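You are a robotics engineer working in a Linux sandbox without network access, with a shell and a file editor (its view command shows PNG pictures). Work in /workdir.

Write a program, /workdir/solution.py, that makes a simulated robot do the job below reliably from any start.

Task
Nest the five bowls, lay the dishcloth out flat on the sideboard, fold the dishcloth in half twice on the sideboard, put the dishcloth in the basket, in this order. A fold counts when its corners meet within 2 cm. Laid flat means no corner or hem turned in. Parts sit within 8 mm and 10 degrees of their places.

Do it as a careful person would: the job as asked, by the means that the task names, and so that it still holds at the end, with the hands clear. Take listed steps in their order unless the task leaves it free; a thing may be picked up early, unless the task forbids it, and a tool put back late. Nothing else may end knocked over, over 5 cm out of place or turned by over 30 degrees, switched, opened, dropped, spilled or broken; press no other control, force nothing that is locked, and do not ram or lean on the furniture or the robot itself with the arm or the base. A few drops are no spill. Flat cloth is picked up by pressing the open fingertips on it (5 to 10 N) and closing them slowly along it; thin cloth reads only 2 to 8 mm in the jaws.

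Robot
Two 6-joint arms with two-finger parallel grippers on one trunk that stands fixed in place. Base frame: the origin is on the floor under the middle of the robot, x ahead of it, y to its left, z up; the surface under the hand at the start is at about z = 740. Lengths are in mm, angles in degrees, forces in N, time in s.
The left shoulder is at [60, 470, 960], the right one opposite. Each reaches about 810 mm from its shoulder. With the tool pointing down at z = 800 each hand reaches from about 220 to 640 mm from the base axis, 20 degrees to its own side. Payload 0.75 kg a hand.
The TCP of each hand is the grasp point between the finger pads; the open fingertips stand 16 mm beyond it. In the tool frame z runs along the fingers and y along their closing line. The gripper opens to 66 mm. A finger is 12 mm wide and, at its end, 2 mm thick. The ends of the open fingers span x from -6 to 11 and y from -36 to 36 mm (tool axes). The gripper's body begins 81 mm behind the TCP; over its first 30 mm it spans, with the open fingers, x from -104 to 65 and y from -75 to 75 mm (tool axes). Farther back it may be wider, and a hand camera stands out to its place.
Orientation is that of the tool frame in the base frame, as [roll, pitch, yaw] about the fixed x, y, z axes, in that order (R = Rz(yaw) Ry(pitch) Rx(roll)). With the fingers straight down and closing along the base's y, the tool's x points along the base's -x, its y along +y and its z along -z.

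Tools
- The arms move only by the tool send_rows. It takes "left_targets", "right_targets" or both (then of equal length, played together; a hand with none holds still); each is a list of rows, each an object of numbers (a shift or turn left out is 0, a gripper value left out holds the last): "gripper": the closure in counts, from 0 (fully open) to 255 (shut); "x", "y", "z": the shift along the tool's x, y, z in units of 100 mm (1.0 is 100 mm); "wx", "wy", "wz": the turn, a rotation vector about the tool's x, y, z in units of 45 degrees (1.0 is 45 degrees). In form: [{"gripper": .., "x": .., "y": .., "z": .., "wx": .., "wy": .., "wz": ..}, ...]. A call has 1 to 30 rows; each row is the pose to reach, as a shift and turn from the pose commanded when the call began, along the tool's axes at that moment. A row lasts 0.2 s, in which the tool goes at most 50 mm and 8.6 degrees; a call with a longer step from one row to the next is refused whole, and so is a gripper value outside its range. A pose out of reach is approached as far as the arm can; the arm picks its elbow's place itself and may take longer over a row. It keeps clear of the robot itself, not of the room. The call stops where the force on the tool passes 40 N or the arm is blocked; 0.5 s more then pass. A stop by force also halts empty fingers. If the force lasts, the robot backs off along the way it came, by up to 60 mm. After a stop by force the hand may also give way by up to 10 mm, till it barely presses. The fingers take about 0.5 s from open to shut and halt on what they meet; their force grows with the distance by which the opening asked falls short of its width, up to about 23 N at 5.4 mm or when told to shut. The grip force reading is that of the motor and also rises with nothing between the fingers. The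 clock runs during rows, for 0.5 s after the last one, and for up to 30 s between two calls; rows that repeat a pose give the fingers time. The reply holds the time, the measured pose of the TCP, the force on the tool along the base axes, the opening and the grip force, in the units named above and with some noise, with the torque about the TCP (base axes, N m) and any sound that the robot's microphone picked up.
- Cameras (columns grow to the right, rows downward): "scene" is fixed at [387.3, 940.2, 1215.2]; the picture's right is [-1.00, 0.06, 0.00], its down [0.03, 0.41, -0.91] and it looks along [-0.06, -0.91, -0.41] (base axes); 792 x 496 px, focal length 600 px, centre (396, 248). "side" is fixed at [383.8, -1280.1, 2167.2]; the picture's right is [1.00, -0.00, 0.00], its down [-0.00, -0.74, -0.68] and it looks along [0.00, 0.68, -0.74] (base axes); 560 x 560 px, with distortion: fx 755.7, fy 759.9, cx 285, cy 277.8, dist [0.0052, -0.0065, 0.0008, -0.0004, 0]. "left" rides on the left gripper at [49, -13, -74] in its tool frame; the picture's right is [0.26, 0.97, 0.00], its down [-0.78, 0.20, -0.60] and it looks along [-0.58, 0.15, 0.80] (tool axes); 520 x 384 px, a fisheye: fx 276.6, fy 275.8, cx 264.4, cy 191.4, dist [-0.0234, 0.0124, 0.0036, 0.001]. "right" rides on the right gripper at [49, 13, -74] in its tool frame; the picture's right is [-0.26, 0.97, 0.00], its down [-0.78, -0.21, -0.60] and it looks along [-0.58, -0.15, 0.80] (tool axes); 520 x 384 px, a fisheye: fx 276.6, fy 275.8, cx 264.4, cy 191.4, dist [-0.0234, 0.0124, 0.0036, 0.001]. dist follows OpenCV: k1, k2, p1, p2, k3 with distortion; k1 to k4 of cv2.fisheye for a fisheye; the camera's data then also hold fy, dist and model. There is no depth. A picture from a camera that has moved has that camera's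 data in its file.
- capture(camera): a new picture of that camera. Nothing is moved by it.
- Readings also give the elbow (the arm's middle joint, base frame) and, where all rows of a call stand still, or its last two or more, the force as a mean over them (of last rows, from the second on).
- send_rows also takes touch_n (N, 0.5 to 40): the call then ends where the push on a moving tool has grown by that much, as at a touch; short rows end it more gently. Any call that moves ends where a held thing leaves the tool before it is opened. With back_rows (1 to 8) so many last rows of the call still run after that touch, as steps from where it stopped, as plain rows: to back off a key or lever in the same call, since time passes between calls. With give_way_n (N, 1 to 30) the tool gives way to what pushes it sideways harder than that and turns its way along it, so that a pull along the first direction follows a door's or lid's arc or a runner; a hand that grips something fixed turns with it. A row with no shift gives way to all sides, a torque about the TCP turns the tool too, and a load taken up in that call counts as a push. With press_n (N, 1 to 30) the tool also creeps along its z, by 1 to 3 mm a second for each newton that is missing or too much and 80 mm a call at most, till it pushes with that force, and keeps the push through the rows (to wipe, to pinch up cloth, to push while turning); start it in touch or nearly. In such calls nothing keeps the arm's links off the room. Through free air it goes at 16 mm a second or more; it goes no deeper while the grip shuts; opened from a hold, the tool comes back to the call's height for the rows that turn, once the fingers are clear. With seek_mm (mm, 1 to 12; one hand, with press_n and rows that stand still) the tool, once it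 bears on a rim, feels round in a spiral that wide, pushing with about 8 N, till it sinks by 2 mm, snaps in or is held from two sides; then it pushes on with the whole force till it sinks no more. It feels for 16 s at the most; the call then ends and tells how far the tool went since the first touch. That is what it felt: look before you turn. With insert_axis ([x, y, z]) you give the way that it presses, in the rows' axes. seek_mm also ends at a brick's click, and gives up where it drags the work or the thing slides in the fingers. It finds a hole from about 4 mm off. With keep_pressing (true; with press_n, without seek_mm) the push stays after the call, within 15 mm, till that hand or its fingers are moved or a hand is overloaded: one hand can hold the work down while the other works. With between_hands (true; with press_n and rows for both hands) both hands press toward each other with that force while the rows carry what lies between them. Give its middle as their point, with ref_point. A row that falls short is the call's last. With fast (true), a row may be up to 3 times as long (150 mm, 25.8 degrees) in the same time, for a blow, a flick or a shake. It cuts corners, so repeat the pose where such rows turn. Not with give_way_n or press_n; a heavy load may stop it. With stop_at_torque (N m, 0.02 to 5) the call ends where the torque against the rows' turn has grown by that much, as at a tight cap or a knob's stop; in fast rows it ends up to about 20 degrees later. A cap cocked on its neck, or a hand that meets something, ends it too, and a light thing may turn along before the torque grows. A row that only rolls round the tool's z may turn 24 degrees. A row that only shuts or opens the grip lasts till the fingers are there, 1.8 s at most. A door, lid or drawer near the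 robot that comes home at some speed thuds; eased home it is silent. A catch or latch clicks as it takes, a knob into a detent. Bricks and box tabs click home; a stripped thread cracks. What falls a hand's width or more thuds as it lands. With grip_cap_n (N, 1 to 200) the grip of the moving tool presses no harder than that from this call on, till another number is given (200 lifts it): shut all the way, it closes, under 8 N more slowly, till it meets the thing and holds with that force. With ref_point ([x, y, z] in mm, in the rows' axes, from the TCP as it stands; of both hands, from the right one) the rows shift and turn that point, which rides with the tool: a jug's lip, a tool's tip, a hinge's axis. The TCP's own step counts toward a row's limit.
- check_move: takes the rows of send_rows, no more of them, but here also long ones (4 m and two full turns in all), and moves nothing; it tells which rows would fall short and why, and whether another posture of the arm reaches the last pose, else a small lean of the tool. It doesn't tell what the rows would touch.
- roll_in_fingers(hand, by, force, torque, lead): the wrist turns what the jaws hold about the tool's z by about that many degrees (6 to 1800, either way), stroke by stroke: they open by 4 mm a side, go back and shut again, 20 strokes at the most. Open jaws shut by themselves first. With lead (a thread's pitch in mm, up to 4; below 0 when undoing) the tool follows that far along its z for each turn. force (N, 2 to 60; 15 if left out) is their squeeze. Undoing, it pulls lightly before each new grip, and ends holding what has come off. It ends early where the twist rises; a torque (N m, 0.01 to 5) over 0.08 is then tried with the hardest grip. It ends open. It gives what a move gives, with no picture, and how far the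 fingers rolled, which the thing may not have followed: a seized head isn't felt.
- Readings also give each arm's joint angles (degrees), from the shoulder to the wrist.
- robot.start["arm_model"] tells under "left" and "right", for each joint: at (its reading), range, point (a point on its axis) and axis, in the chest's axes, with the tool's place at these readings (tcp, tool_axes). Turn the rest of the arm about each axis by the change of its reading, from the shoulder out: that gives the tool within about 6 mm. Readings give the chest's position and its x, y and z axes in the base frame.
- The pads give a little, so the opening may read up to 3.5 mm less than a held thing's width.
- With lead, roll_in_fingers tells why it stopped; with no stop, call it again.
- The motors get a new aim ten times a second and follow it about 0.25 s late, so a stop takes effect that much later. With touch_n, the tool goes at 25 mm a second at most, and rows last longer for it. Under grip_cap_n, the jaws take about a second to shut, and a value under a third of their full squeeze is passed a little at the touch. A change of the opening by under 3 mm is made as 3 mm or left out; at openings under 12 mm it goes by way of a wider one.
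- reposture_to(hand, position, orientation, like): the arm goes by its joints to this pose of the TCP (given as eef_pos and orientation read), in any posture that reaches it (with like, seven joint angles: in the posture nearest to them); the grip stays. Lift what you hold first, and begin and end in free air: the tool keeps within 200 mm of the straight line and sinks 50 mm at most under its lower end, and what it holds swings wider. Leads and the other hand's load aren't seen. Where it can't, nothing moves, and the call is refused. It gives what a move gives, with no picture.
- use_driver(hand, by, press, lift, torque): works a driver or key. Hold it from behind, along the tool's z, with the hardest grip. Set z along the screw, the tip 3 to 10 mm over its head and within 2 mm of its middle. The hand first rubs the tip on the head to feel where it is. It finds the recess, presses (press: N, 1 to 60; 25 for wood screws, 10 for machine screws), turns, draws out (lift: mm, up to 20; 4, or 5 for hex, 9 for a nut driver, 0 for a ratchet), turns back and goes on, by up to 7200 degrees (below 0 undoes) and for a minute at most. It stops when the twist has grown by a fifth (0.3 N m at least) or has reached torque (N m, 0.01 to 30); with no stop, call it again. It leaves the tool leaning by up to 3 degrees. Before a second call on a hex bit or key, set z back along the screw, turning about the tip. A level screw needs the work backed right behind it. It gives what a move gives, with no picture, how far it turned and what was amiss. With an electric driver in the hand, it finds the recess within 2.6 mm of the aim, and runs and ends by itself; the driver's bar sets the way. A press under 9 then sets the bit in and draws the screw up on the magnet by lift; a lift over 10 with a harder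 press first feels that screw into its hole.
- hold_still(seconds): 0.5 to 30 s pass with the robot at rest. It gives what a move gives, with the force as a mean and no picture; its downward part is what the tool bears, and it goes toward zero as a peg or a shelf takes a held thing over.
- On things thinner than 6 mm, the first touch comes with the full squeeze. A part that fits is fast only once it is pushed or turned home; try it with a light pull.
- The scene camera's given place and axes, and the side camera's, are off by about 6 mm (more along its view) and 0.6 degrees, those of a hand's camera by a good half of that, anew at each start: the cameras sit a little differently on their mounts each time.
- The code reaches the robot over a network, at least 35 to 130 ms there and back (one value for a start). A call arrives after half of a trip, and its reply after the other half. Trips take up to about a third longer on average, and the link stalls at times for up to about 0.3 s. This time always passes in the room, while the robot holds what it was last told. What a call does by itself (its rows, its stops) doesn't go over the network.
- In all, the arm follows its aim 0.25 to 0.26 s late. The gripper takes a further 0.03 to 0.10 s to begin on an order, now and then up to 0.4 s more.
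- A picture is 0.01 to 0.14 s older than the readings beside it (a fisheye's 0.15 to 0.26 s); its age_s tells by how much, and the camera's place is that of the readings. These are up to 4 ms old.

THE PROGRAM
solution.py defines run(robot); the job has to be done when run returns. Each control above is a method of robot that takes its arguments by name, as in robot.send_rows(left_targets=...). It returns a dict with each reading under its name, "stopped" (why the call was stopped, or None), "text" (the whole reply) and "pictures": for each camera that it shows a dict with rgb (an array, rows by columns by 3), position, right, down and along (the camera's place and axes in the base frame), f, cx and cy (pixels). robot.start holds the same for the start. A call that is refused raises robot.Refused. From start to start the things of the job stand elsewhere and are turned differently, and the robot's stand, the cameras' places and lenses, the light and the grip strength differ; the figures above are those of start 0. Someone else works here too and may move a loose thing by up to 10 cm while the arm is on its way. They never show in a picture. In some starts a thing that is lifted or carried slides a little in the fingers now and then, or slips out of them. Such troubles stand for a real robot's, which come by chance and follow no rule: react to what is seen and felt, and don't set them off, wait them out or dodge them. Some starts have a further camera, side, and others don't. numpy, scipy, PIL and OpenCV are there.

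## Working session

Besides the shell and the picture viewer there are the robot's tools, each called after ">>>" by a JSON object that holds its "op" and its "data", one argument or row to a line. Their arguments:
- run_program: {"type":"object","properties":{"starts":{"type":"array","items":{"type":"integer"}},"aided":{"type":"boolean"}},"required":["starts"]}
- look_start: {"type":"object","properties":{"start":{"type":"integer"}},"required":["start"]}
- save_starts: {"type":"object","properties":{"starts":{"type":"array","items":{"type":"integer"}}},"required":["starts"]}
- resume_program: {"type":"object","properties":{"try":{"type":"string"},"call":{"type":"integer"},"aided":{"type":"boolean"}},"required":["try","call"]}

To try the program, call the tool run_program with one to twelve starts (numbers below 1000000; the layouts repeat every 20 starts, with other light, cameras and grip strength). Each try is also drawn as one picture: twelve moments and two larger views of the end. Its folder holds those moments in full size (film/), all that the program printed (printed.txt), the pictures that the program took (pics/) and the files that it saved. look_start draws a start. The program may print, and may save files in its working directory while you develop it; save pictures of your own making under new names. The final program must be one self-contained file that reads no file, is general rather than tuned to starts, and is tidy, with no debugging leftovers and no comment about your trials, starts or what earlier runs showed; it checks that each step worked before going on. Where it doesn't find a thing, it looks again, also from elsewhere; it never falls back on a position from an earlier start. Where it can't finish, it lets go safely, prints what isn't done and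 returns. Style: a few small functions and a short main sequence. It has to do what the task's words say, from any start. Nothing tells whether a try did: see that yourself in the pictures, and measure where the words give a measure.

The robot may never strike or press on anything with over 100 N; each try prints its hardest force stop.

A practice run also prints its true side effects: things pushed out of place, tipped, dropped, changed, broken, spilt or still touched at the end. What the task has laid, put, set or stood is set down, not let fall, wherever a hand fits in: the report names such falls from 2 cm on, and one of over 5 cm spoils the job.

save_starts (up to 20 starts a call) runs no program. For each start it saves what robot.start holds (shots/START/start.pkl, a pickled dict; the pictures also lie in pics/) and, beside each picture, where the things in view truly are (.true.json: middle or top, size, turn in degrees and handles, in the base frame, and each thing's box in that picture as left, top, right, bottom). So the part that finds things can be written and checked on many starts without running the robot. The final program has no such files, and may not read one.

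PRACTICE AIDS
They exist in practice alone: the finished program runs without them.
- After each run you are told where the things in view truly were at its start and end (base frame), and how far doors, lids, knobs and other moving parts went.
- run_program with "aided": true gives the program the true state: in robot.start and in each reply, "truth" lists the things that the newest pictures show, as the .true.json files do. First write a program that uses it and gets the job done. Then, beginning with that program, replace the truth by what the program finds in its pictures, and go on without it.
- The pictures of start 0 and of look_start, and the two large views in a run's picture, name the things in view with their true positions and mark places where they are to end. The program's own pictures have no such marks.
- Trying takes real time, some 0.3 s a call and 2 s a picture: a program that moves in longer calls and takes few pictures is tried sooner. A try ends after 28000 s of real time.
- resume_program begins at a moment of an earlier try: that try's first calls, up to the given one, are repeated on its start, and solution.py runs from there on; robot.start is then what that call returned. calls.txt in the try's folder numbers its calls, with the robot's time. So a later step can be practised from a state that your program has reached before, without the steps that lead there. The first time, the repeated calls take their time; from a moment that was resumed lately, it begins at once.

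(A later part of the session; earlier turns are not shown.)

View /workdir/v/a.jpg

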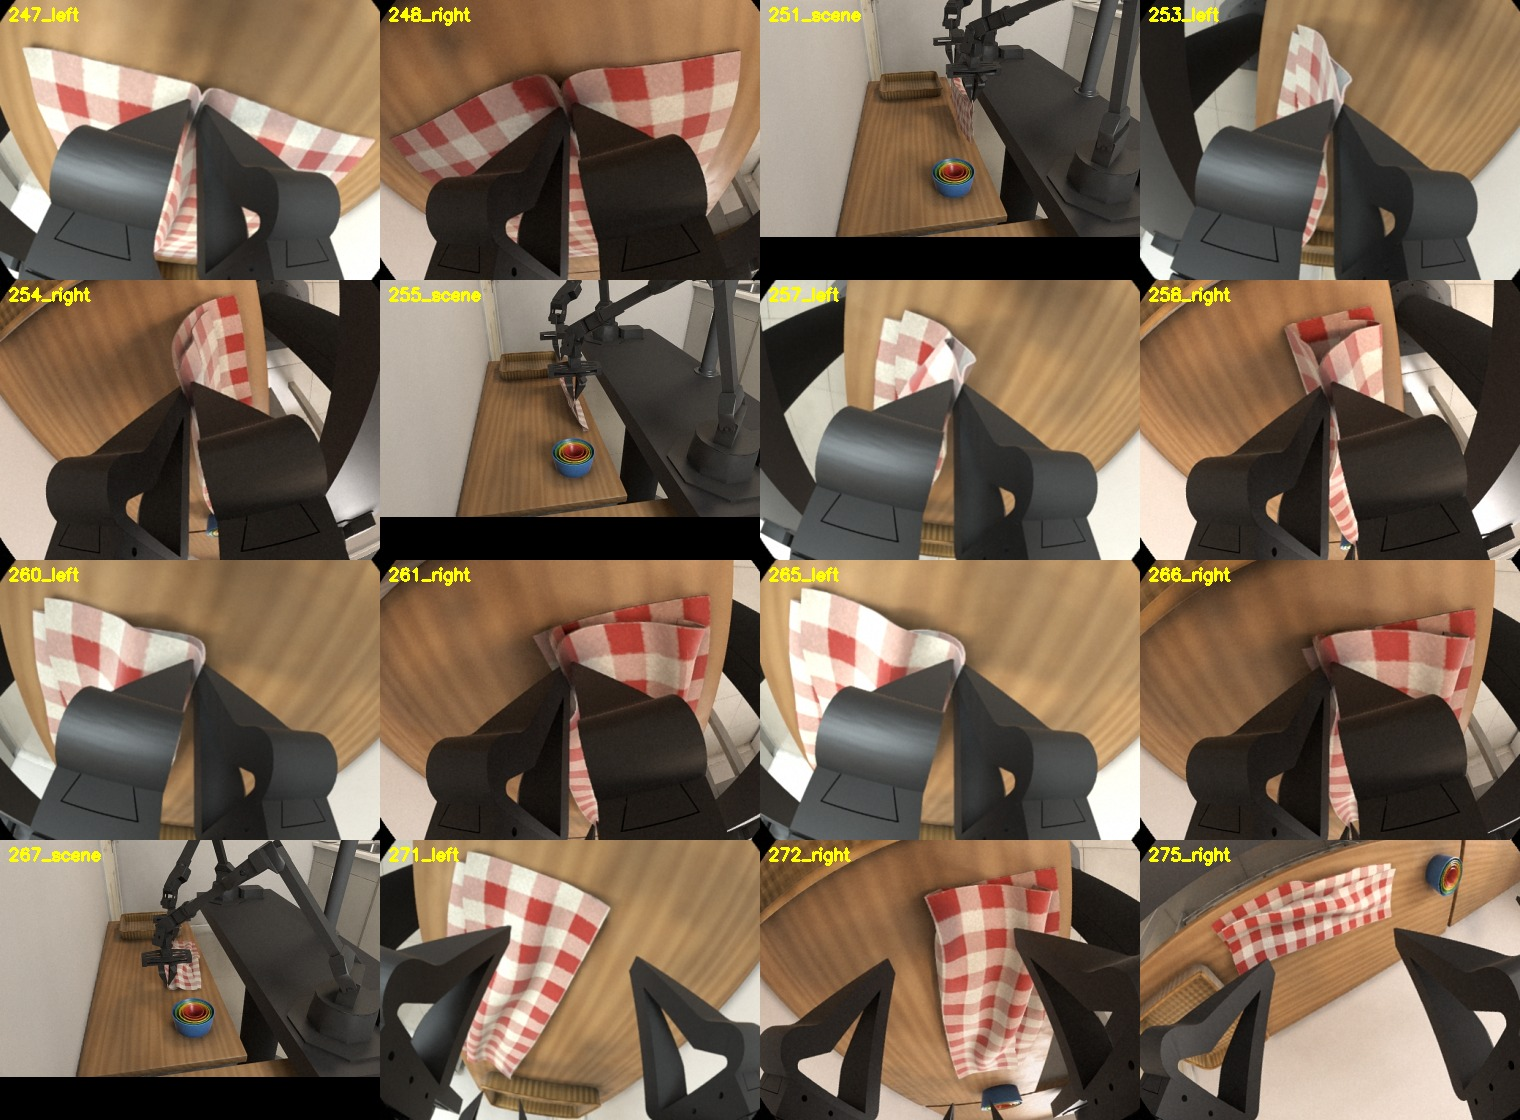

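```bash
cd /workdir && wc -l src/*.py dev/*.py
```

```text
   281 src/1_core.py
   279 src/2_view.py
   212 src/3_bowls.py
    19 dev/a1.py
    17 dev/a10.py
    20 dev/a11.py
    20 dev/a12.py
    32 dev/a2.py
    31 dev/a3.py
    10 dev/a4.py
     9 dev/a5.py
    10 dev/a6.py
    46 dev/a7.py
    19 dev/a8.py
    13 dev/a9.py
    27 dev/b1.py
    20 dev/b2.py
   110 dev/bw.py
     9 dev/c1.py
    13 dev/c2.py
     5 dev/c3.py
    25 dev/col.py
     9 dev/crop.py
    21 dev/e1.py
    22 dev/e2.py
    77 dev/geo.py
    57 dev/hook.py
    13 dev/k1.py
    60 dev/lib0.py
     8 dev/load.py
    12 dev/m1.py
    15 dev/m10.py
    14 dev/m11.py
     5 dev/m12.py
    14 dev/m13.py
    13 dev/m14.py
     8 dev/m15.py
     8 dev/m16.py
    18 dev/m17.py
     4 dev/m18.py
     5 dev/m19.py
     8 dev/m2.py
    24 dev/m3.py
    20 dev/m4.py
     7 dev/m5.py
    16 dev/m6.py
    26 dev/m7.py
     5 dev/m8.py
    14 dev/m9.py
    13 dev/mont.py
     4 dev/t1.py
     8 dev/tlog.py
    28 dev/views.py
   166 dev/xp.py
   170 dev/xq.py
    73 dev/xr.py
  2192 total
```

```bash
cd /workdir && cat src/1_core.py
```

```text
"""Nest five bowls, spread a dishcloth, fold it in half twice and lay it in the basket.

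Lengths are in mm and angles in degrees, in the robot's base frame. The arms' readings are
off by several degrees, so they are first calibrated against what the hand cameras see.
"""
import cv2
import numpy as np
from scipy.spatial.transform import Rotation

TOP = 740.0                                   # height of the sideboard's top
UP = np.array([0.0, 0.0, 1.0])
OPEN = 66.0                                   # widest opening of the fingers
TIP = np.array([3.5, 0.0, 16.0])              # middle of the fingertips, tool frame
HAND = np.array([(x, side * y, z) for side in (-1, 1) for x, y, z in [   # the hand's outermost points
    (-106, 24, -92), (-106, 24, -140), (-37, 75, -65), (37, 75, -65), (-37, 75, -105), (37, 75, -105),
    (67, 28, -70), (-32, 55, -45), (32, 55, -45), (-40, 40, -210), (40, 40, -210)]], float)


class Unfinished(Exception):
    """A step of the job could not be done."""


# ---------------------------------------------------------------- geometry

def unit(v):
    return v / np.maximum(np.linalg.norm(v, axis=-1, keepdims=True), 1e-9)


def turn(vector):
    return Rotation.from_rotvec(vector, degrees=True).as_matrix()


def turn_vector(matrix):
    return Rotation.from_matrix(matrix).as_rotvec(degrees=True)


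def level(heading):
    return np.array([np.cos(np.radians(heading)), np.sin(np.radians(heading)), 0.0])


def at(xy, height=0.0):
    """The point so high over the sideboard."""
    return np.array([xy[0], xy[1], TOP + height])


def pointing(yaw=0.0, lean=0.0, heading=0.0):
    """Tool axes: fingers down, turned by yaw, their tips then swung by lean toward heading."""
    return turn(lean * level(heading - 90)) @ turn(yaw * UP) @ np.diag([-1.0, 1.0, -1.0])


def fit(misses, expected, spread, scales, start=None):
    """Parameters that make the misses (pixels) small, outliers aside, and stay near the expected.

    One Gauss-Newton step is made for each scale, the size of miss that still counts in full."""
    x = np.array(expected if start is None else start, float)
    stiffness = (3.0 / np.asarray(spread, float)) ** 2
    for scale in scales:
        here = misses(x)
        slopes = np.array([misses(x + step) - here for step in np.eye(len(x)) * 0.02]) / 0.02
        weighted = slopes / (1 + (here / scale) ** 2)
        x -= np.linalg.solve(weighted @ slopes.T + np.diag(stiffness),
                             weighted @ here + stiffness * (x - expected))
    return x


# ---------------------------------------------------------------- arms

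class Arm:
    """One arm. Poses are (fingertip point, tool axes), corrected by the calibration."""
    JOINTS = [0, 1, 3, 4, 5, 6]
    FRICTION = np.array([0.12, 0.95, 0.35, 0.12, 0.17, 0.12])     # each joint's dead band
    GIVE = np.array([0.33, 0.36, 0.2, 0.5, 0.15, 0.8])            # its yield, degrees per N m

    def __init__(self, name, start):
        model = start["arm_model"][name]
        chest, axes = np.array(start["chest position"]), np.array(start["chest axes"])
        self.name, self.side = name, 1 if name == "left" else -1
        self.zero, self.range = (np.array(model[key])[self.JOINTS] for key in ("at", "range"))
        self.points = chest + np.array(model["point"])[self.JOINTS] @ axes
        self.axes = unit(np.array(model["axis"])[self.JOINTS] @ axes)
        self.tool = (chest + model["tcp"] @ axes,
                     Rotation.from_matrix((model["tool_axes"] @ axes).T).as_matrix())
        self.offset = np.zeros(6)             # true joint angles less their readings
        self.sag = np.zeros(6)                # what the command needs beyond the aim
        self.read(start)
        self.rebase()
        tcp, axes, _ = self.chain(self.joints)
        picture = start["pictures"][name]
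        lens = np.array([picture[key] for key in ("right", "down", "along")]).T
        self.mount = ((picture["position"] - tcp) @ axes,
                      Rotation.from_matrix(axes.T @ lens).as_matrix())

    def chain(self, joints):
        """TCP, tool axes and Jacobian at these joint angles."""
        spin, shift, points, axes = np.eye(3), np.zeros(3), [], []
        turns = turn(self.axes * (joints - self.zero)[:, None])
        for step, point, axis in zip(turns, self.points, self.axes):
            points.append(spin @ point + shift)
            axes.append(spin @ axis)
            shift, spin = shift + spin @ (point - step @ point), spin @ step
        tcp, axes = spin @ self.tool[0] + shift, np.array(axes)
        jacobian = np.vstack([np.radians(np.cross(axes, tcp - points)).T, 3 * axes.T])
        return tcp, spin @ self.tool[1], jacobian

    def solve(self, tcp, axes, joints):
        """Joint angles near the given ones for a pose of the TCP, or None."""
        for _ in range(30):
            here, now, jacobian = self.chain(joints)
            miss = np.r_[tcp - here, 3 * turn_vector(axes @ now.T)]
            if np.linalg.norm(miss) < 0.03:
                return joints
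            step = np.linalg.solve(jacobian.T @ jacobian + 0.01 * np.eye(6), jacobian.T @ miss)
            joints = joints + step / max(1.0, abs(step).max() / 25)
        return None

    def joints_for(self, pose, near):
        """Readings at which the fingertips truly have this pose, or None."""
        joints = self.solve(pose[0] - pose[1] @ TIP, pose[1], near + self.offset)
        return None if joints is None else joints - self.offset

    def pose_at(self, joints):
        tcp, axes, _ = self.chain(joints + self.offset)
        return tcp + axes @ TIP, axes

    def ease(self, pose):
        """Degrees to spare in a pose before a joint limit, a stretched elbow or a straight wrist."""
        reach = pose[0] - self.points[0]
        bearing = -self.side * np.degrees(np.arctan2(reach[1], reach[0]))
        yaw = np.degrees(np.arctan2(-pose[1][0, 1], pose[1][1, 1]))
        joints = self.joints_for(pose, np.array([bearing, 30, 80, 0, 65, bearing + self.side * yaw]))
        if joints is None:
            return -90.0
        limits = np.r_[joints - self.range[:, 0], self.range[:, 1] - joints].min()
        return min(limits - 3, joints[2] - 28, joints[4] - 12)

    def read(self, reply):
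        axes = Rotation.from_euler("xyz", reply[self.name + "_orientation"], degrees=True)
        joints = np.array(reply[self.name + "_joint angles"])[self.JOINTS]
        exact = self.solve(np.array(reply[self.name + "_eef_pos"]), axes.as_matrix(), joints)
        self.joints = joints if exact is None else exact
        self.width = reply[self.name + "_width"]
        self.force = np.array(reply[self.name + "_force"])

    def rebase(self):
        """Take the present readings as the command, as the robot does after a stop."""
        self.aim, self.command, self.lead = self.joints, self.joints, np.zeros(6)

    @property
    def pose(self):
        return self.pose_at(self.joints)

    @property
    def goal(self):
        return self.pose_at(self.aim)

    def commands_along(self, poses, press):
        """Joint commands that lead through the poses, bearing down with a force, slack taken up."""
        aim, lead, commands = self.aim, self.lead, []
        for pose in poses:
            joints = self.joints_for(pose, aim)
            if joints is None:
                raise Unfinished(f"the {self.name} hand cannot reach {pose[0].round()}")
            aim, lead = joints, np.clip(lead + 5 * (joints - aim), -self.FRICTION, self.FRICTION)
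            torque = -press * np.degrees(self.chain(aim)[2][2]) / 1000 if press else 0.0
            commands.append(aim + lead + self.sag + self.GIVE * torque)
        return commands, aim, lead

    def row(self, base, command):
        """The row that takes the arm from one joint command to another."""
        (tcp0, axes0, _), (tcp, axes, _) = self.chain(base), self.chain(command)
        return np.r_[(tcp - tcp0) @ axes0 / 100, turn_vector(axes0.T @ axes) / 45]


def between(start, end, share):
    return (start[0] + share * (end[0] - start[0]),
            turn(share * turn_vector(end[1] @ start[1].T)) @ start[1])


def shifted(pose, shift):
    return pose[0] + shift, pose[1]


class Body:
    """Both arms, the link to the robot and what is known of the sideboard."""

    def __init__(self, robot):
        self.robot = robot
        self.left, self.right = Arm("left", robot.start), Arm("right", robot.start)
        self.arms = (self.left, self.right)
        self.front = self.wall = None         # x of the top's front and back edges

    def send(self, commands, grip=None, **options):
        """Play joint commands {arm: [...]}, with openings per row; False if the robot stopped."""
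        trail = {arm: [arm.command] for arm in commands}
        widths = []
        for index in range(len(next(iter(commands.values())))):
            steps = [arm.row(trail[arm][-1], commands[arm][index]) for arm in commands]
            parts = int(max(max(np.linalg.norm(s[:3]) / 0.46, np.linalg.norm(s[3:]) / 0.18)
                            for s in steps)) + 1
            for arm in commands:
                trail[arm] += list(np.linspace(trail[arm][-1], commands[arm][index], parts + 1)[1:])
            widths += [None if grip is None else grip[index]] * parts
        for first in range(0, len(widths), 30):
            targets = {}
            for arm in commands:
                rows = []
                for command, width in zip(trail[arm][first + 1:first + 31], widths[first:]):
                    row = arm.row(trail[arm][first], command).tolist()
                    rows.append(dict(zip(("x", "y", "z", "wx", "wy", "wz"), row)))
                    if width is not None:
                        rows[-1]["gripper"] = float(255 * (1 - width / OPEN))
                targets[arm.name + "_targets"] = rows
                arm.command = command
            reply = self.robot.send_rows(**targets, **options)
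            for arm in self.arms:
                arm.read(reply)
            if reply["stopped"] or "out of reach" in reply["text"]:
                for arm in commands:
                    arm.rebase()
                return False
        return True

    def move(self, routes, speed=180.0, width=None, rest=1, press=0.0):
        """Take arms through their poses {arm: [...]} in step; False if the robot stopped."""
        trails = {arm: [arm.goal] for arm in routes}
        for index in range(len(next(iter(routes.values())))):
            legs = [(trails[arm][-1], routes[arm][index]) for arm in routes]
            rows = int(max(max(np.linalg.norm(b[0] - a[0]) / (0.2 * speed),
                               np.linalg.norm(turn_vector(b[1] @ a[1].T)) / 7) for a, b in legs)) + 1
            for arm, (start, end) in zip(routes, legs):
                trails[arm] += [between(start, end, k / rows) for k in range(1, rows + 1)]
        plans = {arm: arm.commands_along(trail[1:] + trail[-1:] * rest, press)
                 for arm, trail in trails.items()}
        commands = {arm: plan[0] for arm, plan in plans.items()}
        for arm, plan in plans.items():
            arm.aim, arm.lead = plan[1:]
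        count = len(next(iter(commands.values())))
        return self.send(commands, None if width is None else [width] * count)

    def go(self, routes, tolerance=None, **how):
        """Move through free air and, with a tolerance, correct until the readings are within it."""
        if not self.move(routes, **how):
            raise Unfinished("an arm met something on its way")
        for _ in range(5 if tolerance else 0):
            off = [arm for arm in routes if np.linalg.norm(arm.pose[0] - arm.goal[0]) > tolerance]
            if not off:
                break
            for arm in off:
                miss = arm.aim - arm.joints
                arm.lead = np.where(abs(miss) > 0.1, np.sign(miss) * arm.FRICTION, arm.lead)
                arm.sag = np.clip(arm.sag + miss * (abs(miss) > 0.1), -2, 2)
            self.send({arm: [arm.aim + arm.lead + arm.sag] * 2 for arm in off})

    def fingers(self, arms, width, rows=1):
        """Bring the fingers to an opening, over so many rows."""
        widths = np.linspace(max(arm.width for arm in arms), width, rows + 1)[1:]
        return self.send({arm: [arm.command] * rows for arm in arms}, list(widths))

    def room(self, pose):
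        """How far the hand stays from the wall and from the robot's stand."""
        depth = pose[0][0] + (HAND - TIP) @ pose[1][0]
        return min(self.wall - depth.max(), depth.min() - self.front + 50)

    def park_pose(self, arm):
        return at((340, 400 * arm.side), 210), pointing()

    def begin(self, arm):
        """Go to the rest pose by an absolute move, so that the command is known from here on."""
        tip, axes = self.park_pose(arm)
        angles = Rotation.from_matrix(axes).as_euler("xyz", degrees=True)
        reply = self.robot.reposture_to(hand=arm.name, position=(tip - axes @ TIP).tolist(),
                                        orientation=angles.tolist())
        arm.read(reply)
        arm.rebase()
        arm.aim = arm.command = arm.joints_for((tip, axes), arm.joints)

    def look(self, arm):
        picture = self.robot.capture(camera=arm.name)["pictures"][arm.name]
        return View(picture, arm)
```

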